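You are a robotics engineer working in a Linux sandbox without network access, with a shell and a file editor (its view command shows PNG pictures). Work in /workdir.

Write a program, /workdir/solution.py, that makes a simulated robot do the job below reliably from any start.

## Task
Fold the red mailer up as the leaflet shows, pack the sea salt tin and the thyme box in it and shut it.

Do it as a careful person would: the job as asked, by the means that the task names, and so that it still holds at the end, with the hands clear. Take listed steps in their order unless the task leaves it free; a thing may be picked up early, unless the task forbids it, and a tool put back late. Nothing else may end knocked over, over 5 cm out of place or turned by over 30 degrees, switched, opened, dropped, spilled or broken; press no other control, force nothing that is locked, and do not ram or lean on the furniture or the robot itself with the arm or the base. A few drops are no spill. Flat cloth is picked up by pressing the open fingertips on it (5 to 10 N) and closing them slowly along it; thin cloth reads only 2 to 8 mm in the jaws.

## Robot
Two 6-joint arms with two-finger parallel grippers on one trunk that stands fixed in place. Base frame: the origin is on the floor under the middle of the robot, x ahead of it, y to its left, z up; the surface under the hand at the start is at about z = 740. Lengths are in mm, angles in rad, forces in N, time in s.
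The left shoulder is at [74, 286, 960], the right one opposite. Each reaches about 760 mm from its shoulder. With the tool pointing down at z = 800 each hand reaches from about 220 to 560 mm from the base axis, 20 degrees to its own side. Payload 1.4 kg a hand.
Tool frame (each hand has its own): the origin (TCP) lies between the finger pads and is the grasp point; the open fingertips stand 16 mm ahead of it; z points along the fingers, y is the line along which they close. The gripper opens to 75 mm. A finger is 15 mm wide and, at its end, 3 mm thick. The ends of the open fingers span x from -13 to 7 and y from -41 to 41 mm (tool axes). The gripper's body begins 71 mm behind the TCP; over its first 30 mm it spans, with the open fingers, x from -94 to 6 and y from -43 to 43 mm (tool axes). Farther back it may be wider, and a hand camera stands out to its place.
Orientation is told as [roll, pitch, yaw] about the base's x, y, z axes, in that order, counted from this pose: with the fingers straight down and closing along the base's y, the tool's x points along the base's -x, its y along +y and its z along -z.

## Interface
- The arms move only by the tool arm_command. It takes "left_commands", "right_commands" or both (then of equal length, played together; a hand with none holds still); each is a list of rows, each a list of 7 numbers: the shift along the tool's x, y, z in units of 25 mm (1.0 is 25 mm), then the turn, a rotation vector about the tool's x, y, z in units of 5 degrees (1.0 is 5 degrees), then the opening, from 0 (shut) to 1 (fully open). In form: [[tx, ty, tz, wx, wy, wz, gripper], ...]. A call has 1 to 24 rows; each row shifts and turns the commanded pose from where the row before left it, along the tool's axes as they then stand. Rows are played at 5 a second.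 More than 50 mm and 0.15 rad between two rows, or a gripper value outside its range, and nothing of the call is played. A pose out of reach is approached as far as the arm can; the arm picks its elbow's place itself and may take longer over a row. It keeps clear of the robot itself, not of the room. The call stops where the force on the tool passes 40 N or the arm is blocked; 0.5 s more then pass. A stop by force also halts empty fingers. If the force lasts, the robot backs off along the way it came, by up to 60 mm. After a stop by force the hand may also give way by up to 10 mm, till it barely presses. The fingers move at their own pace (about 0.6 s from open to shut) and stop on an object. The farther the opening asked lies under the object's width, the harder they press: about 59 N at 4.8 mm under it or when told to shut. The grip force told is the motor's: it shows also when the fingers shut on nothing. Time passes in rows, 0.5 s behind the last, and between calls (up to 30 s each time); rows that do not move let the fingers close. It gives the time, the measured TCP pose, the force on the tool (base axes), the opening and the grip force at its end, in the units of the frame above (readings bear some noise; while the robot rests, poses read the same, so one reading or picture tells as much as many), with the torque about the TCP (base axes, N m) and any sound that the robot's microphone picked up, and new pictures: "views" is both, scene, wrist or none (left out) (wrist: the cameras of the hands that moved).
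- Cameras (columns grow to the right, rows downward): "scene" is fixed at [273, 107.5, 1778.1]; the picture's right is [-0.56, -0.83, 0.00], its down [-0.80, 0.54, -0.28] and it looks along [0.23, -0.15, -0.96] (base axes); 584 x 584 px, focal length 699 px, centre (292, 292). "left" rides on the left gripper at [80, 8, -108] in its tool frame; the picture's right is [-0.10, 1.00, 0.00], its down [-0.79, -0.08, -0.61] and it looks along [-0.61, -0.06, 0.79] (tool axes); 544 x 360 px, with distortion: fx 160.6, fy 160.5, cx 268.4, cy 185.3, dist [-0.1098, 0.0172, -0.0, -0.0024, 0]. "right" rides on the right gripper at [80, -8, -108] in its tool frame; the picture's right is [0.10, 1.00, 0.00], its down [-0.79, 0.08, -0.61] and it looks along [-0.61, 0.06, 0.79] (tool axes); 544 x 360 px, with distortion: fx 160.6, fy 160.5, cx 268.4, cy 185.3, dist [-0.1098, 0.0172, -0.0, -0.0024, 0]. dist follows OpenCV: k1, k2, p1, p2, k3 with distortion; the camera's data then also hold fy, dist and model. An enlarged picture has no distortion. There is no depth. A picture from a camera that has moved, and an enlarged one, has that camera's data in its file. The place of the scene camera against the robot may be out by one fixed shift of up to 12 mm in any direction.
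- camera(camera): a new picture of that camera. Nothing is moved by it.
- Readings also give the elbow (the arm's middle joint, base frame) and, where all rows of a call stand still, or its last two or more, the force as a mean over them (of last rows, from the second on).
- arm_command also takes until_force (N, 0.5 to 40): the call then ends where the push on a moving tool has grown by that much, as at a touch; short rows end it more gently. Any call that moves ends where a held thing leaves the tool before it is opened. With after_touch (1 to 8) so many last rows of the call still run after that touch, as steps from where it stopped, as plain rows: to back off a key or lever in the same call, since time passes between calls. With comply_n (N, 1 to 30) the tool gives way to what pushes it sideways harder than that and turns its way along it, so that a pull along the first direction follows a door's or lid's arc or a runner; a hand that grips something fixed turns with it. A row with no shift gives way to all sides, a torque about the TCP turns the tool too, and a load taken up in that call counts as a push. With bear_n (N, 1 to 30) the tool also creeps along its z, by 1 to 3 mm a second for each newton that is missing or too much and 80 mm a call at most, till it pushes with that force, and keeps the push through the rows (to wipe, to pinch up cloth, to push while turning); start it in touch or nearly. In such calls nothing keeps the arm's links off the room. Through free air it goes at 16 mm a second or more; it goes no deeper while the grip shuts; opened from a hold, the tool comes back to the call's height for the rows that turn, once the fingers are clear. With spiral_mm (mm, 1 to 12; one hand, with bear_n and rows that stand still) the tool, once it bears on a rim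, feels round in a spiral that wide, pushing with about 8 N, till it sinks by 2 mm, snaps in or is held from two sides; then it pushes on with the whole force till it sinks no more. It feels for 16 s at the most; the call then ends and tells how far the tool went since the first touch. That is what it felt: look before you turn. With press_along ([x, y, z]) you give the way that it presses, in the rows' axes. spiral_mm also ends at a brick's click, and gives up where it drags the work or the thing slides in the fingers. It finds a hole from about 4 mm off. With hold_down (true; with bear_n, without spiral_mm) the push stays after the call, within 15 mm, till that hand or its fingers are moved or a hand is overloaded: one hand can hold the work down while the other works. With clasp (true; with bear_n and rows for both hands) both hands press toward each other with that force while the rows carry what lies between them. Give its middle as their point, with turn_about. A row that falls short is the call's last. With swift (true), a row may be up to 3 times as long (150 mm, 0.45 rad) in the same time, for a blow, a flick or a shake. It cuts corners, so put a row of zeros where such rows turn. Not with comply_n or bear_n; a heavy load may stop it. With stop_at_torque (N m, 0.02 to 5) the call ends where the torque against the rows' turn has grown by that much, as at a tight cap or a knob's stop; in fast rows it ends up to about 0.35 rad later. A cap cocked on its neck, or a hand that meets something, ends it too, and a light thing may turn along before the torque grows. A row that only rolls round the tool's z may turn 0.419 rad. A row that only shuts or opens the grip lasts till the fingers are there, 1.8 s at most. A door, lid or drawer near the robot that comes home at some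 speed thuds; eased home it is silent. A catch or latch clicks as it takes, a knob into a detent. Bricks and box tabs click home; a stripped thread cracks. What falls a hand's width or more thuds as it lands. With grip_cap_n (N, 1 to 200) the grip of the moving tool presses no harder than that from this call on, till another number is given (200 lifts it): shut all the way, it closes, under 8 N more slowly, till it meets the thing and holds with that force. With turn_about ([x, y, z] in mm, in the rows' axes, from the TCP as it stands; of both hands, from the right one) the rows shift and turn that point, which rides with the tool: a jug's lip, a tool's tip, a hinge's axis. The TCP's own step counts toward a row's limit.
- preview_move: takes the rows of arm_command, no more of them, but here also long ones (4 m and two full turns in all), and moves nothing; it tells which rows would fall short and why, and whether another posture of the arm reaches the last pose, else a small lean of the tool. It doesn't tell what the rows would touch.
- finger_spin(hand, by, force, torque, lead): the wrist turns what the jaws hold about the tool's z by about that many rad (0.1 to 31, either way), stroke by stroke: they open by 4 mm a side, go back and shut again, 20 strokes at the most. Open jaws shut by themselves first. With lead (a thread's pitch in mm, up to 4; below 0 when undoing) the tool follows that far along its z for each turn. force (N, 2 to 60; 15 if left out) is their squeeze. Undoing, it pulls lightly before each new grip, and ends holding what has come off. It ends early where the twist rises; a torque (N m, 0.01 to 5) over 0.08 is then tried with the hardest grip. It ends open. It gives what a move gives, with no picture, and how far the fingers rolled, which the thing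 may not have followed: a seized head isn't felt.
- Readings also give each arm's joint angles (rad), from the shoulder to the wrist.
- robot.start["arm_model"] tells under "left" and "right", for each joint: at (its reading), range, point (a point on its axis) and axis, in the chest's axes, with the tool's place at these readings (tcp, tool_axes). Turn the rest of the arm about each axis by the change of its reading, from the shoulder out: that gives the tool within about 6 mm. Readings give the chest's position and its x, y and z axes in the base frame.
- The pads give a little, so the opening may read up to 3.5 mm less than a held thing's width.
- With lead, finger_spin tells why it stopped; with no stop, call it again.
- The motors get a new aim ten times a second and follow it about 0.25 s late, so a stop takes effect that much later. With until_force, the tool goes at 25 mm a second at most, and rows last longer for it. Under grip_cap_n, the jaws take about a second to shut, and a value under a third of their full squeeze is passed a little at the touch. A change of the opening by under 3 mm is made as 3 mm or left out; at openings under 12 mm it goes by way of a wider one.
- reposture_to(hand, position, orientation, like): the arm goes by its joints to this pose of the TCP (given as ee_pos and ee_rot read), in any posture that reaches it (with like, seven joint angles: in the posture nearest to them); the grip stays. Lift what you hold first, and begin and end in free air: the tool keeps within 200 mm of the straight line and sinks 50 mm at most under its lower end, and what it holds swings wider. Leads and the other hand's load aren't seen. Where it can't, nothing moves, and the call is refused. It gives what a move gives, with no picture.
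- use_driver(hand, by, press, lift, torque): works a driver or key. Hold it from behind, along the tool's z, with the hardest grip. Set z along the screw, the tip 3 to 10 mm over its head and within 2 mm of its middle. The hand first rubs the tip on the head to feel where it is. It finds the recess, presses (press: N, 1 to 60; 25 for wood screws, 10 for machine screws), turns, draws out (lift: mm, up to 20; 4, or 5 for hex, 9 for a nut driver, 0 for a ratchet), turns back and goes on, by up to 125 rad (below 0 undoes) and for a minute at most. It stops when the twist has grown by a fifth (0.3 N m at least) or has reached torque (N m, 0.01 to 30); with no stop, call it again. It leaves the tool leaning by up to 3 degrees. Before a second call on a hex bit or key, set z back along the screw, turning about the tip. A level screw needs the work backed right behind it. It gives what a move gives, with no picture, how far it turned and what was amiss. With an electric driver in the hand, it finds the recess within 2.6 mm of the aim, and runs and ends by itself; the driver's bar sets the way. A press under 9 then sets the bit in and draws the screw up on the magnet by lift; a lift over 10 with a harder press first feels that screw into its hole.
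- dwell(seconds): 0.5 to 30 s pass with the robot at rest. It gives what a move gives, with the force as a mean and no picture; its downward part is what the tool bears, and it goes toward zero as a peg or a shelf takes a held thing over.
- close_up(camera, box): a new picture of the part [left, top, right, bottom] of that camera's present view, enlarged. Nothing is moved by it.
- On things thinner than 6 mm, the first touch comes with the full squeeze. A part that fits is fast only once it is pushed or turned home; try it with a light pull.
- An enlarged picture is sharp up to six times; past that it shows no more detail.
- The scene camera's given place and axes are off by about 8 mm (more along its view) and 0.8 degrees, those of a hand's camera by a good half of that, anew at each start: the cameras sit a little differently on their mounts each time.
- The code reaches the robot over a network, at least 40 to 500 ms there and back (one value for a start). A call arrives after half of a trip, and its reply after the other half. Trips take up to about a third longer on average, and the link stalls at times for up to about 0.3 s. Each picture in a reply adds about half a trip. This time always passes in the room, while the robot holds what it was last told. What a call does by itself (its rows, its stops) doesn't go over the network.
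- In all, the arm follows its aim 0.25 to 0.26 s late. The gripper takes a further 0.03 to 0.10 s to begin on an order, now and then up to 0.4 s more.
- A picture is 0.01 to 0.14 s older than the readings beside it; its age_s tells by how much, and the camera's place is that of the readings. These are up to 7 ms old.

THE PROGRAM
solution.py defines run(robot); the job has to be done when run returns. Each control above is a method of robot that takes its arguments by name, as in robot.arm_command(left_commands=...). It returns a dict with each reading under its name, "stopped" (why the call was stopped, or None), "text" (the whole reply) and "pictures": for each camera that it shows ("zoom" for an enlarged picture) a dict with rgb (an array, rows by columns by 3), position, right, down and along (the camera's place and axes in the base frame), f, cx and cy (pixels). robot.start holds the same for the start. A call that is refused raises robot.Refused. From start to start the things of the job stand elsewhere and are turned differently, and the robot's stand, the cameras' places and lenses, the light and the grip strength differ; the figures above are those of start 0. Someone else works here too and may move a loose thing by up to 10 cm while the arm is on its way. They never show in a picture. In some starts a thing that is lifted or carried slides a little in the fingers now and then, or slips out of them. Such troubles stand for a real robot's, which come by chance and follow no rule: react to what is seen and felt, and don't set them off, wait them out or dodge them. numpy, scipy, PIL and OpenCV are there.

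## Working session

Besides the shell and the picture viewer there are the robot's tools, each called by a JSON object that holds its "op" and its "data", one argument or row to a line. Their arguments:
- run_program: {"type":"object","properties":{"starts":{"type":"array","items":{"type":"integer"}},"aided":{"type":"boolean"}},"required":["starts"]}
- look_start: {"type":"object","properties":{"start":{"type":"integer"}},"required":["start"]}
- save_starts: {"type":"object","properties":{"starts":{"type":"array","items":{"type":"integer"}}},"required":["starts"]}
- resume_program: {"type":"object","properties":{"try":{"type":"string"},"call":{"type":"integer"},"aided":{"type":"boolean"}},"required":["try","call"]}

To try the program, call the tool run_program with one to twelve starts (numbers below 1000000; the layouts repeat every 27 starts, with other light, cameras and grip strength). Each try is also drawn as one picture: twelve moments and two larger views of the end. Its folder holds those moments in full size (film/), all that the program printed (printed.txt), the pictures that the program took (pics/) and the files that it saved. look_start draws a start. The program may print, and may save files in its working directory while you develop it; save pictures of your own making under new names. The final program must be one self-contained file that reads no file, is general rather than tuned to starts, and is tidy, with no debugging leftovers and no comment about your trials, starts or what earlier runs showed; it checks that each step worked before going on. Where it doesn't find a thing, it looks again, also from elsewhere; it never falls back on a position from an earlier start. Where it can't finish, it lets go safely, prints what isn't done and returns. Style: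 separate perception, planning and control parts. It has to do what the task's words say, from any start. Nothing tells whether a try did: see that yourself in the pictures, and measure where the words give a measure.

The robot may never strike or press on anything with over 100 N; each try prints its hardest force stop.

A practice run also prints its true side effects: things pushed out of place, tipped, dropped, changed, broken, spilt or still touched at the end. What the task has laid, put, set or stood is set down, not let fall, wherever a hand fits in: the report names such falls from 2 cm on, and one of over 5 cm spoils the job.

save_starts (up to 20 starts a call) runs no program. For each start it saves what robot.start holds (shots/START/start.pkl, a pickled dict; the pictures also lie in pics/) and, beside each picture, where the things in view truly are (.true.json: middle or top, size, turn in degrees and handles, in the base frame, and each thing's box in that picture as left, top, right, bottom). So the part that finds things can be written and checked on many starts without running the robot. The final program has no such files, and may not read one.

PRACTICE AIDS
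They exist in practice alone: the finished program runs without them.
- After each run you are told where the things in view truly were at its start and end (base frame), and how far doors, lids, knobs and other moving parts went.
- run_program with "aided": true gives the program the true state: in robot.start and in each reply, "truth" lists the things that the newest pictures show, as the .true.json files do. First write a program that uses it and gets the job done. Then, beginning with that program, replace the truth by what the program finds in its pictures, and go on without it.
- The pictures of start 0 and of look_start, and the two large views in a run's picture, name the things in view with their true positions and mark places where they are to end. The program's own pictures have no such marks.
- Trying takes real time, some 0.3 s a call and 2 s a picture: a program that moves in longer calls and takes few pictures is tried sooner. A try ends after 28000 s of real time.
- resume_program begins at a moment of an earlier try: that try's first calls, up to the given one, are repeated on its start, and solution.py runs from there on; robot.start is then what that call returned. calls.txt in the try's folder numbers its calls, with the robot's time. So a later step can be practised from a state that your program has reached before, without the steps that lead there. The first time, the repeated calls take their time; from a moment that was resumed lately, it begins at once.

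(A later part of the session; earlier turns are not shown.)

```bash
cd /workdir; cat src/plan.py
```

```text
# ---------------------------------------------------------------- planning
# Hand poses are given in the mailer's frame for the right hand (s = 1) and mirrored for the left (s = -1).

Move = collections.namedtuple('Move', 'goal gap force at step rows', defaults=(None, None, (0, 0, 0), TIP, 30, 1))

SURVEYS = [(430, -60, 200, 20, 0, -90), (330, 130, 170, 10, -25, -90), (230, 20, 170, 0, 0, -90)]
WATCH = (230, 30, 130, 25, 0, -90)
PEEK = (125, -15, 100, 15, 0, -150)
CALIBRATION = [(20, 40, 70, 10, -20, 35), (110, -50, 110, 10, 20, 15), (20, 60, 120, -20, -35, -60),
               (0, 40, 70, -20, -20, -145), (100, -30, 80, 45, 25, -165), (100, -40, 120, 35, -30, -130),
               (-20, 70, 70, 45, -30, -130), WATCH]
DRAG_SPOTS = np.array([(u, v, BOARD) for u in range(-130, 131, 20) for v in (-30, 0, 30)]
                      + [(u, v, BOARD) for u in (-195, -175, 175, 195) for v in (-25, 0, 25)]
                      + [(u, v, BOARD) for u in range(-60, 61, 20) for v in (-85, -65, 70, 95, 130, 160, 190)])

# panel: (hand, where one finger presses, way to the edge, side of the camera, lean, distance to the edge, swing)
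FLIPS = {('inner', 1): (1, (152, 0), X, -Y, 8, 61, 45), 'front': (1, (40, -47), -Y, X, 15, 60, 45),
         'back': (1, (100, 45), Y, X, 15, 60, 54), ('inner', -1): (-1, (-152, 0), -X, -Y, 12, 61, 45)}

# By the back wall's angle: where the fingertip pushes (u, distance from the crease), its bearing and its slope.
BACK_HAND = {20: (102, 120, 15, 25), 35: (94, 120, 20, 20), 50: (88, 118, 32, 18), 70: (84, 112, 45, 20),
             90: (55, 85, 56, 30), 110: (5, 56, 58, 42), 125: (-10, 54, 58, 53), 145: (-10, 54, 58, 62)}

# By a flap's angle: the outward lean, backward lean and heading of the hand that pushes it.
EAR_HAND = {'back_ear': {-20: (38, 5, -110), 10: (31, 1, -139), 30: (28, -8, -163), 50: (18, -46, -138),
                         72: (21, -44, -133), 100: (25, -46, -112), 135: (8, -46, -90)},
            'front_ear': {0: (34, -14, 18), 70: (44, -2, 8), 140: (37, 3, -13)}}
WING_HAND = {0: (51, 2, -92), 70: (52, -14, -95), 140: (42, -44, -104), 170: (35, -50, -106)}
OVERFOLDS = {'back_ear': 154, 'front_ear': 149, 'wing': 156}


def tilted(s, u, v, w, out, back, heading, at=TIP):
    """The hand with its point at (u, v, w), leaning outward and toward the lid, its camera on the heading's side."""
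    rot = rotvec(np.radians([-back, s * out, 0])) @ turn(Z, 270 + s * (heading - 90)) @ TOOL_DOWN
    return pose(rot, [s * u, v, w] - rot @ at)


def pointing(point, z, x, at=TIP):
    """The hand with its point at a place, its fingers along z and its camera toward x."""
    z = unit(z)
    y = unit(np.cross(z, x))
    rot = np.stack([np.cross(y, z), y, z], 1)
    return pose(rot, point - rot @ at)


def slanted(point, bearing, slope, camera=1):
    """The hand reaching a point from a bearing and at a slope, with its camera to one side."""
    body = turn(Z, bearing) @ turn(Y, -slope) @ X
    return pointing(point, -body, camera * turn(Z, bearing - 90) @ X)


def up(height, tool):
    return shift(height * Z) @ tool


def back_off(distance, tool):
    return tool @ shift(-distance * Z)


def blend(a, b, share, at=TIP):
    """A pose between two others; the point at goes straight."""
    rot = a[:3, :3] @ rotvec(rotlog(a[:3, :3].T @ b[:3, :3]) * share)
    return pose(rot, apply(a, at) * (1 - share) + apply(b, at) * share - rot @ at)


def mix(a, b, share):
    return blend(a, b, np.clip(share, 0, 1), np.zeros(3))


def lookup(x, table):
    """The row of a table {x: row} at any x."""
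    return [np.interp(x, list(table), column) for column in zip(*table.values())]


def in_thirds(rows):
    return [lookup(k / 3, dict(enumerate(rows))) for k in range(3 * len(rows) - 2)]


def spot_of(where):
    return {'x': where[0, 3], 'y': where[1, 3], 'yaw': np.degrees(np.arctan2(where[1, 0], where[0, 0]))}


def apart(a, b):
    """How far two places on the counter differ, a degree counting as two millimetres."""
    change = spot_of(inverse(a) @ b)
    return np.linalg.norm([change['x'], change['y'], 2 * change['yaw']])


def crease_moment(length, angle):
    """What it takes (N mm) to hold a crease at an angle."""
    return 0.9 * length * np.clip(angle / 40, 0, 1)


class Bench:
    """Where on the counter each stage of the work is done."""

    def __init__(self, edge, taken):
        self.edge, self.taken = edge, taken
        room = room_from(taken) - room_from(~taken)
        far = np.vstack([outline for where in self.flat_places(0, 0) for outline in self.flat_outlines(where)])
        points = np.vstack([far[far[:, 0] > 200], [(10, 300, 0), (10, -300, 0)]])
        needs = np.r_[[6] * (len(points) - 2), 75, 75]

        def cost(spot):
            lack = np.maximum(0, needs - room[cell_of(points + (*spot, 0))])
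            return lack[:-2].max() ** 2 + (lack[-2:] ** 2).sum() + 0.1 * ((spot[0] - 390) ** 2 + spot[1] ** 2)

        nearest = max(edge + 74, 350)
        x, y = min(itertools.product(np.arange(nearest, max(nearest, 390) + 1, 4), range(-80, 81, 5)), key=cost)
        self.flip, _, self.swing, self.push = self.flat_places(x, y)
        self.fold, self.pack = place(max(400, edge + 68), y, -90), place(max(420, edge + 72), 0, -90)

    @staticmethod
    def flat_places(x, y):
        return place(x, y, -113), place(x - 12, y, -97), place(min(x - 30, 365), y, -72), place(x - 15, y + 10, -126)

    @staticmethod
    def flat_outlines(where):
        return footprint({**FLAT, **spot_of(where)})

    def next_stroke(self, now):
        """Where one drag should take the flat blank. It makes large turns about its middle, clear of the leaflet."""
        yaw, left = spot_of(now)['yaw'], spot_of(inverse(now) @ self.flip)['yaw']
        if abs(left) < 62:
            return self.flip
        middle = self.flip[:3, 3] + 20 * X
        if np.linalg.norm(apply(now, 45 * Y) - middle) < 45:
            yaw += left / np.ceil(abs(left) / 58)
        return place(*middle[:2], yaw) @ shift(-45 * Y)

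    def needed(self, now):
        """The cells that the blank and the hands will pass over."""
        way = [now]
        while way[-1] is not self.flip:
            way.append(self.next_stroke(way[-1]))
        way += [self.swing, self.push]
        hulls = [np.vstack(self.flat_outlines(mix(a, b, k / 4))) for a, b in zip(way, way[1:]) for k in range(1, 5)]
        zones = [(self.fold, (-290, -110), (290, 60)), (self.fold, (-130, 0), (130, 300)),
                 (self.push, (90, 130), (200, 220)), (self.flip, (-90, -165), (60, 0))]
        hulls += [apply(where, corners((*low, 0), (*high, 0))) for where, low, high in zones]
        return np.any([cover(hull) for hull in hulls], 0)

    def parking(self, model, now, needed):
        """A place for an item out of the way and within reach, lying along the way to the arm."""
        room = room_from(needed | self.taken | (MAP[..., 0] < self.edge))
        reach = MAP[..., :2] - model.kin.base[:2]
        distance = np.linalg.norm(reach, axis=2)
        merit = (np.minimum(room, 68) - 0.02 * np.linalg.norm(MAP - now[:3, 3], axis=2)
                 - np.abs(distance - distance.clip(290, 560)) - np.maximum(0, np.abs(reach[..., 1]) - 170))
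        best = np.unravel_index(merit.argmax(), merit.shape)
        return place(*MAP[best][:2], np.degrees(np.arctan2(*reach[best][::-1])) - 90)


def item_corners(item, where):
    return apply(where, corners((-item.width / 2, -item.length / 2, 0), (item.width / 2, item.length / 2, 0)))


ITEM_GRASP = tilted(1, 0, -9, 5, 0, -30, -90)


def easier_end(model, where, state):
    """The item's frame, turned so that the hand reaches its grasp best, clear of the mailer, and with what ease."""
    raised = np.array([point[:2] for point in np.vstack(footprint(state)) if point[2] > COUNTER + 30] + [(0, 0)])

    def ease(option):
        bulk = apply(option @ ITEM_GRASP, [(100, 0, -110), (0, 0, -85), (-80, 0, -60)])
        clearance = np.linalg.norm(bulk[:, None, :2] - raised, axis=2).min()
        return min(clearance / 100 - 0.45, *(model.ease(up(height, option @ ITEM_GRASP)) for height in (0, 70)))

    return max(((option, ease(option)) for option in (where, where @ pose(turn(Z, 180)))), key=lambda pair: pair[1])


def way_into_reach(model, where, state, taken):
    """The shortest clear shift that brings an item to where the arm grasps it at ease."""
    room = room_from(taken | cover(np.vstack(footprint(state))))

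    def merit(way):
        passed = room[cell_of(where[:3, 3] + np.outer([0.4, 0.7, 1], way))]
        return (min(0.4, easier_end(model, shift(way) @ where, state)[1]) + np.minimum(passed, 60).mean() / 60
                - np.linalg.norm(way) / 2000)

    return max(([x, y, 0] for x in range(-180, 91, 30) for y in range(-120, 121, 40)), key=merit)


def pull_path(model, where, way):
    """Poses in which a fingertip on top of an item slides it along a way."""
    def hand(point):
        back = (model.kin.base - point)[:2]
        return slanted(point, np.degrees(np.arctan2(*back[::-1])),
                       np.interp(np.linalg.norm(back), [220, 450, 740], [105, 80, 25]), -np.sign(model.kin.base[1]))

    return [hand(where[:3, 3] + ITEM_HEIGHT * Z + step) for step in np.linspace((0, 0, 0), way, 7)]


def drag_paths(state, goal):
    """For each hand, the poses in which its fingertip takes a flat part of the blank along to the goal."""
    poses = panel_poses(state)
    raised = [panel[3].astype(np.float32) for name, panel in PANELS.items() if poses[name][2, 2] < 0.998]
    spots = [spot for spot in DRAG_SPOTS if all(cv2.pointPolygonTest(r, tuple(spot[:2]), True) < -12 for r in raised)]
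    ways = np.array([apply(mix(footing(state), goal, k / 6), spots) for k in range(7)])
    cost = {s: (np.linalg.norm(ways[..., :2] - (395, -s * 150), axis=2) ** 4).mean(0) for s in (-1, 1)}
    between = (ways[:, :, None, 1] - ways[:, None, :, 1]).min(0)
    total = cost[-1][:, None] + cost[1] + 1e7 * np.maximum(0, 190 - between) ** 2
    return {s: [pointing(point, (max(0, point[0] - 430) / 300, s * max(0.3, 0.5 + s * point[1] / 400), -1),
                         (-1, -0.4 * s, 0)) for point in ways[:, spot]]
            for s, spot in zip((-1, 1), np.unravel_index(total.argmin(), total.shape))}


FLIP_HOLDER = slanted((-62, -8, BOARD), 190, 50, -1)


def flip_moves(name):
    """One finger holds the blank down; the other squeezes a flap's edge, and swings up till the crease yields."""
    _, spot, out, camera, lean, length, swing = FLIPS[name]
    z = turn(np.cross(Z, camera), lean) @ -Z
    finger, wide, middle = -np.sign(np.cross(z, camera) @ out), min(STROKE, length + 12), np.array([6, 0, 16])

    def pressing(gap):
        return middle + finger * (gap / 2 + 1.5) * Y

    def hand(angle, gap, height=0):
        point = np.array([*spot, BOARD + height])
        return about(point, turn(np.cross(out, Z), angle)) @ pointing(point, z, camera, pressing(gap))

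    at = pressing(length + 6)
    return {'approach': [Move(hand(-2, wide, 60), wide, at=middle), Move(hand(-2, wide, 8), at=middle, step=12)],
            'press': [Move(hand(-2, wide), at=middle, step=3), Move(force=-15 * Z, at=middle, rows=3)],
            'squeeze': [Move(gap=length - 11, force=-15 * Z, at=middle, rows=0),
                        Move(hand(-2, length + 6), force=-25 * Z, at=at, rows=5)],
            'swing': [Move(hand(swing, length + 6), force=-25 * Z, at=at)],
            'release': [Move(at=at, rows=2), Move(hand(swing - 3, wide, 8), wide, at=at, rows=3),
                        Move(hand(swing - 35, wide, 60))]}


def front_moves(angle, swing, rest):
    """The left hand forks the front wall's raised edge, and folds it over while it turns the blank into reach."""
    pitch, gap = 52, 32
    depth = np.clip((60 * sincos(angle)[0] - 6) / sincos(pitch)[0], 6, 22)

    def hand(fold, where=np.eye(4)):
        grasp = pointing((-32, depth - 112.5, BOARD / 2), (*sincos(28), 0), -X)
        return where @ panel_poses({'front': fold})['front'] @ grasp

    tips = apply(hand(pitch), corners((-4, -gap / 2 - 2.5, 16), (6, gap / 2 + 2.5, 16)))
    lowest = tips[tips[:, 2].argmin()]
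    fork = shift((0, -108.5 - lowest[1], 2 - lowest[2])) @ hand(pitch)
    return {'approach': [Move(up(30, back_off(60, fork)), gap), Move(back_off(25, fork), step=15)],
            'fork': [Move(fork, step=6)],
            'grasp': [Move(gap=0, rows=0), Move(hand(pitch), force=-2 * Z, rows=4)],
            'fold': [Move(up(1, hand(min(fold, 151), mix(np.eye(4), swing, (fold - 50) / 80))), force=-fold / 40 * Z)
                     for fold in range(60, 161, 10)],
            'return': [Move(up(1, hand(fold, mix(swing, rest, (146 - fold) / 60)))) for fold in (125, 105, 85)],
            'release': [Move(gap=30, rows=2), Move(back_off(60, hand(85, rest)))]}


BACK_HOLDER = slanted((-80, -22, BOARD), 200, 34, -1)


def back_push(angle, extra=0):
    sine, cosine = sincos(angle)
    u, radius, bearing, slope = lookup(angle, BACK_HAND)
    point = (u, HALF_DEPTH + radius * cosine + 4 * sine, BOARD / 2 + radius * sine - 4 * cosine)
    force = np.array([0, -sine, cosine]) * (crease_moment(170, angle) / radius + extra)
    return Move(slanted(point, bearing, slope), force=force, step=10, rows=3 if extra else 1)


def overfold(state):
    """How far the back wall is pushed over. Past 135 degrees its ears bend back, which tells the angle too."""
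    return (state['back'] + 135 - state['back_ear', 1] / 2.2) / 2


def back_moves():
    """The right hand gets under the raised lid and pushes the back wall over, in stages."""
    return {'approach': [Move(slanted((190, 170, 70), 20, 45), 0), Move(slanted((160, 185, 12), 15, 28))],
            'enter': [Move(slanted((112, 174, 12), 15, 28), step=12)],
            'stages': [[back_push(angle) for angle in range(end - 20, end + 1, 10)] for end in (40, 70, 100, 130)],
            'release': [Move(back_push(angle).goal, step=10) for angle in (125, 105, 85, 65)]
            + [Move(slanted((180, 130, 100), 25, 35))]}


def on_front_wall(s, angle):
    """The grasp by which a hand moves the mailer and holds it down."""
    return panel_poses({'front': angle})['front'] @ pointing((s * 48, -96, BOARD / 2), (*sincos(-s * 44), 0), s * X)


def flap_moves(s, push, now, stages, entry):
    """A fingertip comes from the side behind a flap, pushes it round in stages, and follows it back."""
    start = push(min(-35, now - 25), 7).goal
    return {'approach': [Move(shift((s * u, v, w)) @ start, 0) for u, v, w in entry] + [Move(start, step=15)],
            'stages': [[push(angle) for angle in stage] for stage in stages],
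            'release': [Move(push(angle).goal, step=12) for angle in (stages[-1][-1] - 20, 115, 90, 60)]
            + [Move(shift((s * 60, 0, 30)) @ push(60).goal)]}


def ear_moves(name, s, state, limit):
    end = 1 if name == 'back_ear' else -1

    def push(angle, wide=0):
        (sine, cosine), radius = sincos(angle), np.interp(angle, [40, 100], [31, 35]) + wide
        point = 85 + radius * cosine + 5 * sine, end * (55 - radius * sine + 5 * cosine), 16
        way = np.array([-s * sine, -end * cosine, -0.5 * np.clip(angle / 100 - 0.4, 0, 1)])
        return Move(tilted(s, *point, *lookup(angle, EAR_HAND[name])), force=way * crease_moment(55, angle) / radius,
                    step=10)

    stages = [(-20, -5, 10, 25), (35, 45), (55, 70), (85, 100), (115, 130), np.linspace(140, limit, 2)]
    return flap_moves(s, push, state[name, s], stages, [(40, 0, 78), (40, 0, 8)])


def wing_moves(s, state, limit):
    lid = panel_poses(state)['lid'] @ inverse(panel_poses({'back': 90})['lid'])

    def push(angle, wide=0):
        (sine, cosine), radius = sincos(angle), 36 + wide
        point = apply(lid, (77 + radius * cosine + 5 * sine, HALF_DEPTH - radius * sine + 5 * cosine, 108))
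        return Move(tilted(s, *point, *lookup(angle, WING_HAND)),
                    force=np.array([-s * sine, -cosine, 0]) * crease_moment(90, angle) / radius, step=10)

    stages = [range(-8, 83, 15), np.linspace(97, limit, 5), [limit]]
    return flap_moves(s, push, state['wing', s], stages, [(80, -60, 10), (50, 0, 10)])


def upright_moves(s, state):
    """A push on the lid's wing from behind stands the back wall up straight."""
    def hand(u, v, w):
        return tilted(s, u, v, w, 50, -8, -80)

    behind = max(110, apply(panel_poses(state)['wing', s], (s * 128, 190, 0))[1] + 25)
    beside = Move(tilted(s, 190, 20, 145, 40, -15, -60), 0)
    return {'push': [beside, Move(hand(168, behind, 135)), Move(hand(106, behind, 122)),
                     Move(hand(106, 47, 128), step=10)],
            'release': [Move(hand(106, 85, 133), step=10), Move(hand(168, 95, 135)), beside]}


def side_finger(s, u, w, tilt, gap, force=(0, 0), **pace):
    """The inner fingertip at (u, w) across a side of the mailer, the hand tilted outward."""
    v, lean = lookup(u, {100: (-12, -25), 190: (-2, -12)})
    at = np.array([1, s * gap / 2, 16])
    return Move(about((s * u, 0, w), turn(Y, s * tilt)) @ tilted(s, u, v, w, 0, lean, -90, at), gap,
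                (s * force[0], 0, force[1]), at, **pace)


def side_path(s, distance, rows, effort=1):
    """The fingertip stays on one point of the inner wall through rows of (outer, top, inner, tilt, gap)."""
    moves = []
    for outer, top, inner, tilt, gap in in_thirds(rows):
        wall = panel_poses({('outer', s): outer, ('top', s): top, ('inner', s): inner})['inner', s]
        u, _, w = apply(wall, (s * (156 + distance), 0, -2))
        sine, cosine = sincos(min(175, outer + top + inner / 2))
        push = effort * (crease_moment(105, outer) / (68 + distance) + crease_moment(70, 2 * top) / (distance + 7))
        moves.append(side_finger(s, s * u, w, tilt, gap, (-push * sine, push * cosine), step=12))
    return moves


def lift_moves(s):
    """A fingertip gets under a side and lifts it far enough to stay half raised."""
    rows = [(0, 0, 20, 56, 0), (25, 5, 30, 56, 0), (55, 5, 30, 56, 0), (82, 5, 30, 50, 0)]
    return {'approach': [side_finger(s, 235, 60, 45, 0), side_finger(s, 228, 8, 56, 0)],
            'enter': [side_finger(s, 203, 8, 56, 0, step=8)],
            'raise': side_path(s, 44, rows),
            'release': side_path(s, 44, rows[:0:-1], 0) + [side_finger(s, 225, 80, 45, 0)]}


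def roll_moves(s, outer, curled):
    """A fingertip rolls the inner wall over the ears, and the jaws draw its tabs down into their slots."""
    finger = functools.partial(side_finger, s)
    if curled:
        stages = [[(outer, 30, 73, 45, 40), (86, 30, 73, 32, 40)], [(86, 30, 73, 32, 40), (90, 85, 70, 25, 30)]]
        entry = [finger(160, 110, 45, 40)]
    else:
        stages = [[(28, 0, 20, 56, 10), (60, 2, 22, 52, 40), (86, 5, 25, 35, 40)],
                  [(86, 5, 25, 35, 40), (88, 40, 40, 32, 35), (90, 95, 50, 25, 30)]]
        entry = [finger(225, 90, 45, 10), finger(205, 45, 56, 10)]
    return {'approach': entry + side_path(s, 12, stages[0][:1], 0),
            'stages': [side_path(s, 12, stage) for stage in stages],
            'above': [finger(150, 110, 0, 48), finger(58, 85, 0, 48)],
            'straddle': [finger(58, 46, 0, 48, (0, -2), rows=5), finger(56, 12, 0, 48, (1, -2), step=6)],
            'narrow': [finger(65, 13, 0, 30, rows=3)],
            'squeeze': [finger(85, 13, 0, 0, rows=3), finger(85, 13, 0, 0, rows=6)],
            'ease': [finger(85, 12, 0, 0, rows=5)],
            'draw': [finger(85, 7, 0, 0, (0, -force), rows=5) for force in (12, 18, 24)],
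            'regrip': [finger(85, 12, 0, 0, rows=3), finger(80, 14, 0, 18, rows=4), finger(80, 20, 0, 18, rows=2),
                       finger(85, 20, 0, 0, rows=7)]}


def seat_moves(s, u):
    """Both fingertips press on the top of a side wall."""
    hand = tilted(s, u, -10, 65, 0, -25, -90, np.array([4, 0, 16]))
    return {'approach': [Move(up(25, hand), 4), Move(up(7, hand), step=8)],
            'press': [Move(hand, step=3), Move(force=-24 * Z, rows=12)]}


def berth(item):
    """An item's place in the box: against the back wall, leaving a gap in front for the tuck."""
    return shift((item.side * 33, 49.5 - item.length / 2, BOARD))


def lies_inside(where, state):
    return (np.abs((inverse(footing(state)) @ where)[:2, 3]) < (70, 35)).all()


def lies_neatly(item, where, state):
    """Whether an item in the box leaves room for the other one, for the wing and for the tuck."""
    u, v, _ = (apply(inverse(footing(state)), item_corners(item, where)) * (item.side, 1, 1)).T
    return -4 < u.min() and u.max() < 73 and v.min() > -49


def stow_path(item, where, state):
    """Poses in which the open fingertips, on top of an item in the box, slide it to its berth."""
    goal = footing(state) @ shift(3 * Y) @ berth(item)
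    start = min(where, where @ pose(turn(Z, 180)), key=lambda option: apart(option, goal))
    return [mix(start, goal, k / 4) @ tilted(1, 0, -12, ITEM_HEIGHT, 0, -32, -90) for k in range(5)]


def pack_moves(item, grasp):
    """The item goes in tilted, so that the outer finger clears the side wall."""
    def hand(u, v, height):
        return pose(turn(Y, -item.side * 12), (item.side * u, v, 8 + height)) @ grasp

    v = berth(item)[1, 3] + 1.5
    return {'beside': [Move(shift((item.side * 215, -25, 10)) @ grasp), Move(hand(200, -25, 72))],
            'over': [Move(hand(34, -20, 72))],
            'align': [Move(hand(33, 2, 64), step=12)],
            'lower': [Move(hand(33, 2, 3), step=8), Move(hand(33, v, 2), rows=2)],
            'rest': [Move(hand(33, v, 0), force=-3 * Z, rows=2)],
            'release': [Move(gap=item.width - 3, force=-3 * Z, rows=0), Move(gap=item.width + 8, rows=3),
                        Move(hand(33, v, 70), step=15), Move(hand(60, -40, 85))]}


def on_tuck(s, lid, tuck, back=90):
    grasp = pointing((s * 36, 248, BOARD / 2), (*sincos(180 + s * 58), 0), s * X)
    return panel_poses({'back': back, 'lid': lid, 'tuck': tuck})['tuck'] @ grasp


def tuck_moves(s):
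    """The lid is leaned back while the tuck is bent, so that the hand hardly has to turn."""
    folds = [(np.interp(tuck, [0, 40, 80, 115], [-2, -5, -20, -45]), tuck) for tuck in range(15, 116, 10)]
    return {'fold': [Move(on_tuck(s, lid, tuck), force=turn(X, lid) @ Y * min(2.6, tuck / 25)) for lid, tuck in folds],
            'return': [Move(on_tuck(s, lid, tuck)) for lid, tuck in ((-30, 100), (-15, 85), (-5, 70))]}


WALL_HOLDER = tilted(-1, 85, -15, 65, 35, -10, -90)


def lean_moves():
    """A finger behind the upright lid leans it forward."""
    way = [(175, 90, 152, -12), (55, 103, 149, -12), (55, 45, 142, -3), (55, 4, 127, 0), (55, 48, 152, -8),
           (190, 50, 160, -10)]
    return [Move(tilted(1, u, v, w, 12, back, 0), 0, step=15) for u, v, w, back in way]


def lid_moves(state):
    """The jaws pinch lid and tuck into a V and steer the tuck in behind the front wall; one finger presses home."""
    def finger(point, tilt, gap, which, force=(0, 0, 0), **pace):
        at = np.array([4, which * (gap / 2 + 1), 16])
        return Move(about(point, turn(X, tilt)) @ tilted(1, *point, 30, 0, 0, at), gap, force, at, **pace)

    def spot(panel, v, lid, tuck=0):
        return apply(panel_poses({'back': 90, 'lid': lid, 'tuck': tuck})[panel], (0, v, -1))

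    def bend(lid, tuck, tilt, gap=62, share=1, rows=1):
        point = spot('tuck', 250, lid, tuck)
        levers = np.cross(X, point - [spot('lid', 113.6, lid), spot('lid', 215.2, lid)])
        moments = crease_moment(180, 1.5 * (lid - state['lid'])), share * crease_moment(144, tuck - state['tuck'])
        return finger(point, tilt, gap, 1, np.linalg.solve([X, *levers], [0, *moments]), step=8, rows=rows)

    def steer(lid, rows=1):
        return bend(lid, 118, max(-12, lid - 28), 39, 0.6, rows)

    def press(lid, tilt, gap, force, **pace):
        return finger(spot('lid', 181, lid), tilt, gap, -1, -force * Z, **pace)

    lid, tuck, leaning = state['lid'], state['tuck'], max(10, state['lid'] + 6)
    start, away = spot('tuck', 250, lid, tuck), turn(X, lid + tuck) @ Y
    rows = [(lid, tuck, 15), (lid + 4, 95, 5), (leaning, 118, max(-12, leaning - 28))]
    return {'approach': [finger(start + offset, 15, 62, 1) for offset in (25 * away + (130, 0, 15), 15 * away)],
            'bend': [bend(*row) for row in in_thirds(rows)],
            'pinch': [steer(leaning, 6)],
            'steer': [[steer(angle) for angle in angles] for angles in (np.linspace(leaning, 46, 7), range(50, 71, 4))],
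            'change': [press(72, 24, 46, 4, rows=3), press(73, 15, 70, 4, rows=3)],
            'above': [finger((u, -5, 115), 15, 70, -1) for u in (130, 0)],
            'lower': [press(angle, 15, 70, 5) for angle in range(75, 91, 3)],
            'press': [press(90, 15, 70, 20, rows=12)]}
```

```bash
cd /workdir; sed -n 1,330p src/job.py
```

```text
class Worker:
    """Keeps track of the mailer and the items, and has the hands' basic skills."""

    def __init__(self, robot):
        self.rig = Rig(robot)
        self.arms = self.rig.arms
        self.eyes = Eyes(self.rig)
        self.state = {**FLAT, 'x': 385, 'y': 0, 'yaw': -90}
        self.expected = {}
        self.locked = {('top', -1): 0, ('top', 1): 0}
        self.places = {}
        self.holds = {}
        self.bench = None

    def go(self, s, *moves, within=None):
        """Queue moves that are given in the mailer's frame, or within another."""
        where = footing(self.state) if within is None else within
        for move in moves:
            self.arms[s].to(*move._replace(goal=None if move.goal is None else where @ move.goal,
                                           force=where[:3, :3] @ move.force))

    def do(self, s, moves, **options):
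        self.go(s, *moves)
        self.rig.play(**options)

    def reach(self, s, moves, within=2, tries=3):
        self.go(s, *moves)
        self.rig.settle(self.arms[s], within=within, tries=tries)

    def approach(self, s, moves):
        """Bring a hand up to the mailer, and make sure that this is still where it was."""
        before = footing(self.state)
        self.reach(s, moves)
        self.look()
        if apart(before, footing(self.state)) > 7:
            raise Trouble('the mailer has moved')

    def touch(self, s, hand, force):
        self.arms[s].to(hand, step=4).to(force=-force * Z, rows=4)

    def lift_off(self, s, height=70):
        arm = self.arms[s].to(rows=3)
        arm.to(up(12, arm.aim), step=6).to(up(height - 12, arm.aim))

    def stand_by(self, *sides, where=WATCH):
        middle = place(np.clip(self.state['x'], 375, 440), np.clip(self.state['y'], -120, 120), -90)
        for s in sides or self.arms:
            if s not in self.holds:
                self.arms[s].to(middle @ tilted(s, *where), 0)

    def let_go(self, *sides):
        """Open the hands that hold the mailer and take them away from it."""
        for s in sides or self.arms:
            if held := self.holds.pop(s, None):
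                arm = self.arms[s].to(rows=3).to(gap=30, rows=3)
                arm.to(up(60, arm.aim) if held == 'front' else back_off(80, arm.aim), step=15)
                self.stand_by(s)
                self.rig.play()

    def withdraw(self):
        """From wherever they are, the hands set down what they carry, open a little and back away."""
        for s, arm in sorted(self.arms.items(), key=lambda pair: pair[0] in self.holds):
            held = self.holds.pop(s, None)
            with contextlib.suppress(Trouble):
                if held in ITEMS:
                    self.set_down(held, 85)
            with contextlib.suppress(Trouble):
                arm.to(arm.pose, rows=2).to(gap=min(STROKE, arm.width + 20), rows=3)
                arm.to(up(10, back_off(60, arm.aim)), step=12).to(up(40, arm.aim))
                self.rig.play(grip_cap_n=200)
            with contextlib.suppress(Trouble):
                self.stand_by(s)
                self.rig.play()

    def overview(self, where):
        for s, arm in self.arms.items():
            arm.to(place(385, 0, -90) @ tilted(s, *where), 0)
        return self.eyes.views()

    def survey(self):
        """Find the flat blank, calibrate arms and cameras on it, find the items and map the counter."""
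        for where in SURVEYS:
            views = self.overview(where)
            for s, arm in self.arms.items():
                for hand in CALIBRATION + SURVEYS[:1]:
                    arm.to(place(385, 0, -90) @ tilted(s, *hand), step=40)
                    views.append(self.eyes.view(arm.side))
            views.append(self.eyes.view('scene'))
            if state := self.eyes.calibrate(views):
                break
        else:
            raise Trouble('the flat mailer was not found')
        self.state = state
        for item in ITEMS:
            self.search(item, views[-1:])
        self.bench = Bench(*map_counter(views, state, self.places.values()))

    def look(self):
        """Bring the mailer's state up to date from where the hands are; failing that, search for it."""
        guess = {**self.state, **self.expected}
        points = np.vstack(footprint(self.state) + footprint(guess))
        locked = {**self.locked, 'front': 89.5} if 'front' in self.holds.values() else self.locked
        state = track_mailer(self.eyes.views(points), self.state, self.expected, locked)
        state = state or track_mailer(self.eyes.views(), self.state, self.expected, locked, 120)
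        if not state:
            raise Trouble('the mailer was lost from sight')
        self.state, self.expected = state, {}

    def review(self):
        self.stand_by()
        self.look()

    def recover(self):
        """Get clear and find the mailer again, if need be from elsewhere."""
        self.withdraw()
        for where in [WATCH] + SURVEYS:
            with contextlib.suppress(Trouble):
                self.stand_by(where=where)
                return self.look()
        raise Trouble('the mailer was not found')

    def sight(self, item, guess):
        """The item's pose, if a close-up shows it near a guess; the hand's own camera counts first when near."""
        arm = self.arms[item.side]
        near = np.linalg.norm((arm.aim - guess)[:3, 3]) < 180
        for name in (arm.side, 'scene') if near else ('scene', arm.side):
            if view := self.eyes.view(name, apply(guess, corners((-55, -65, 0), (55, 65, ITEM_HEIGHT)))):
                where, clarity = fit_item([view], item, guess, {'x': 4, 'y': 4, 'yaw': 6})
                if clarity > 0.45:
                    return where
        return None

    def search(self, item, views=()):
        """Find an item on the counter, in views at hand or else in new ones from several places."""
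        for batch in itertools.chain([views], map(self.overview, SURVEYS)):
            for view in batch:
                guess, match = search_item(view, item)
                if match > 0.12 and (where := self.sight(item, guess)) is not None:
                    self.places[item] = where
                    return
        raise Trouble(f'the {item.name} was not found')

    def confirm(self, item, where):
        """Where the item lies, a hand being about to touch it; trouble if that is not where it was."""
        self.places.pop(item, None)
        seen = self.sight(item, where)
        if seen is not None:
            self.places[item] = seen
        if seen is None or apart(seen, where) > 25:
            raise Trouble(f'the {item.name} has moved')
        return seen

    def slide(self, paths, force):
        """The hands press their fingertips down and take what is under them along the paths."""
        rows = max(steps_between(*path[:2], 12, 0.1) for path in paths.values())
        for s, path in paths.items():
            self.touch(s, path[0], force)
            pushes = [force * (0.6 * unit(apply(b, TIP) - apply(a, TIP)) - Z) for a, b in zip(path, path[1:])]
            self.arms[s].to(force=pushes[0], rows=2)
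            for hand, push in zip(path[1:], pushes):
                self.arms[s].to(hand, force=push, rows=rows)
        self.rig.play()
        for s in paths:
            self.arms[s].to(self.arms[s].pose, force=-force * Z, rows=2)
            self.lift_off(s)

    def pick(self, item):
        """Take an item off the counter, first sliding it into reach if need be."""
        arm = self.arms[item.side]
        for _ in range(3):
            if item not in self.places:
                self.search(item)
            where, ease = easier_end(arm.model, self.places[item], self.state)
            if ease > 0.12:
                break
            way = way_into_reach(arm.model, where, self.state, self.bench.taken)
            self.rig.settle(arm.to(up(40, pull_path(arm.model, where, way)[0]), 0))
            path = pull_path(arm.model, self.confirm(item, where), way)
            del self.places[item]
            self.rig.settle(arm.to(up(8, path[0])))
            self.slide({item.side: path}, 6)
        else:
            raise Trouble(f'the {item.name} is out of reach')
        arm.to(up(90, where @ ITEM_GRASP), STROKE).to(up(45, where @ ITEM_GRASP))
        grasp = self.confirm(item, where) @ ITEM_GRASP
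        del self.places[item]
        self.rig.settle(arm.to(up(22, grasp)))
        self.rig.settle(arm.to(grasp), tries=2)
        arm.to(gap=0, rows=0).to(rows=6)
        self.rig.play(grip_cap_n=12)
        self.holds[item.side] = item
        arm.to(up(12, grasp), step=6)
        self.check_held(item)

    def check_held(self, item):
        self.rig.play()
        if abs(self.arms[item.side].width - item.width) > 8:
            self.holds.pop(item.side, None)
            raise Trouble(f'the {item.name} is not in the hand')

    def set_down(self, item, height):
        """Carry the item in hand at a height to a place out of the way, and lay it there."""
        arm = self.arms[item.side]
        where = self.bench.parking(arm.model, arm.aim, self.bench.needed(footing(self.state)))
        arm.to(up(COUNTER + height - (arm.aim @ inverse(ITEM_GRASP))[2, 3], arm.aim), step=15)
        arm.to(up(height, where @ ITEM_GRASP), step=20).to(up(12, where @ ITEM_GRASP), step=15)
        self.rig.settle(arm, within=3)
        self.check_held(item)
        arm.to(where @ ITEM_GRASP, force=-2 * Z, step=4).to(gap=item.width - 3, rows=0).to(gap=STROKE, rows=4)
        arm.to(up(80, arm.aim), step=20)
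        self.holds.pop(item.side, None)
        self.confirm(item, where)

    def hold_front(self, s, goal):
        """A hand takes the mailer by its front wall, moves it to the goal and holds it down there."""
        if self.holds.get(s) == 'front':
            return
        if self.holds:
            self.let_go()
            self.look()
        self.approach(s, [Move(up(55, on_front_wall(s, self.state['front'])), 34)])
        self.reach(s, [Move(on_front_wall(s, self.state['front']), step=12)], 1.5, 2)
        self.do(s, [Move(gap=0, rows=7), Move(rows=2)], grip_cap_n=200)
        self.holds[s] = 'front'
        self.expected.update(spot_of(goal))
        for k in range(1, 5):
            self.go(s, Move(on_front_wall(s, 89.5)), within=mix(footing(self.state), goal, k / 4))
        self.rig.settle(self.arms[s])
        self.go(s, Move(force=-18 * Z, rows=4))
        self.look()
        if apart(footing(self.state), goal) > 20:
            raise Trouble('the front wall is not held')

    def hold_tuck(self, s):
        """A hand takes the tuck by its faces."""
        def grasp():
            return on_tuck(s, self.state['lid'], self.state['tuck'], self.state['back'])

        self.approach(s, [Move(shift(s * 50 * X) @ back_off(70, grasp()), 40), Move(back_off(55, grasp()))])
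        self.do(s, [Move(grasp(), step=12), Move(gap=0, rows=8), Move(rows=2)], grip_cap_n=200)
        self.holds[s] = 'tuck'

    def hold_side_wall(self):
        """The left hand holds the mailer down by the top of its side wall."""
        self.let_go()
        self.review()
        self.approach(-1, [Move(shift(-70 * X) @ up(30, WALL_HOLDER), 0), Move(up(10, WALL_HOLDER), step=15)])
        self.reach(-1, [Move(up(6, WALL_HOLDER))], 1.5)
        self.touch(-1, footing(self.state) @ WALL_HOLDER, 20)
        self.holds[-1] = 'side'

    def push_through(self, s, stages, within, seconds):
        """Push a flap round stage by stage, and hold it there till its crease has set."""
        for stage in stages:
            self.reach(s, stage, within, 1)
        self.rig.ask('dwell', seconds=seconds)


class Job(Worker):
    """The steps of the leaflet, each with the check that tells whether it is done."""

    def __init__(self, robot):
        super().__init__(robot)
        self.packed = set()
        self.limits = {(flap, s): angle for flap, angle in OVERFOLDS.items() for s in (-1, 1)}
        self.pressed_home = False

    def steps(self):
        """Each step's name, check and action."""
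        def step(name, check, action, *arguments):
            return name, functools.partial(check, *arguments), functools.partial(action, *arguments)

        def past(angle):
            return lambda hinge: self.state[hinge] > angle

        yield 'look round', lambda: self.bench, self.survey
        for item in ITEMS:
            yield step(f'put the {item.name} aside', self.is_aside, self.put_aside, item)
        for panel in FLIPS:
            yield step('break the creases', self.is_flipped, self.flip, panel)
        yield 'raise the front wall', lambda: self.state['front'] > 68, self.raise_front
        yield 'raise the back wall', lambda: self.state['back'] > 82, self.raise_back
        for s in (1, -1):
            for ear in EAR_HAND:
                yield step('fold the ears in', past(84), self.fold_ear, (ear, s))
            yield step('raise the outer walls', past(28), self.lift_side, ('outer', s))
            yield step('roll the side walls in', self.is_rolled, self.roll_side, s)
        for item in ITEMS:
            yield step(f'pack the {item.name}', self.packed.__contains__, self.pack, item)
        yield 'fold the tuck', lambda: self.state['tuck'] > 50, self.fold_tuck
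        for s in (-1, 1):
            yield step('fold the wings', past(86), self.fold_wing, ('wing', s))
        yield 'shut the lid', self.is_shut, self.shut

    def complete(self, check, action, tries=5):
        """Act until the check holds, starting afresh after any trouble."""
        reason = 'it does not hold'
        for _ in range(tries):
            if check():
                return
            try:
                action()
            except Trouble as trouble:
                reason = trouble
                self.recover()
        if not check():
            raise Trouble(reason)

    def is_aside(self, item):
        return item in self.places and not (cover(item_corners(item, self.places[item]), 3)
                                            & self.bench.needed(footing(self.state))).any()

    def put_aside(self, item):
        self.pick(item)
        self.set_down(item, 12)
        self.stand_by(item.side)

    def bring_blank(self):
        """Two fingertips drag the blank to where it is first folded."""
        for _ in range(8):
            if apart(footing(self.state), self.bench.flip) < 20:
                return
            before, goal = footing(self.state), self.bench.next_stroke(footing(self.state))
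            paths = drag_paths(self.state, goal)
            for s, path in paths.items():
                self.arms[s].to(up(80, path[0]), 0).to(up(8, path[0]), step=15)
            self.rig.settle(*self.arms.values(), within=2)
            self.look()
```

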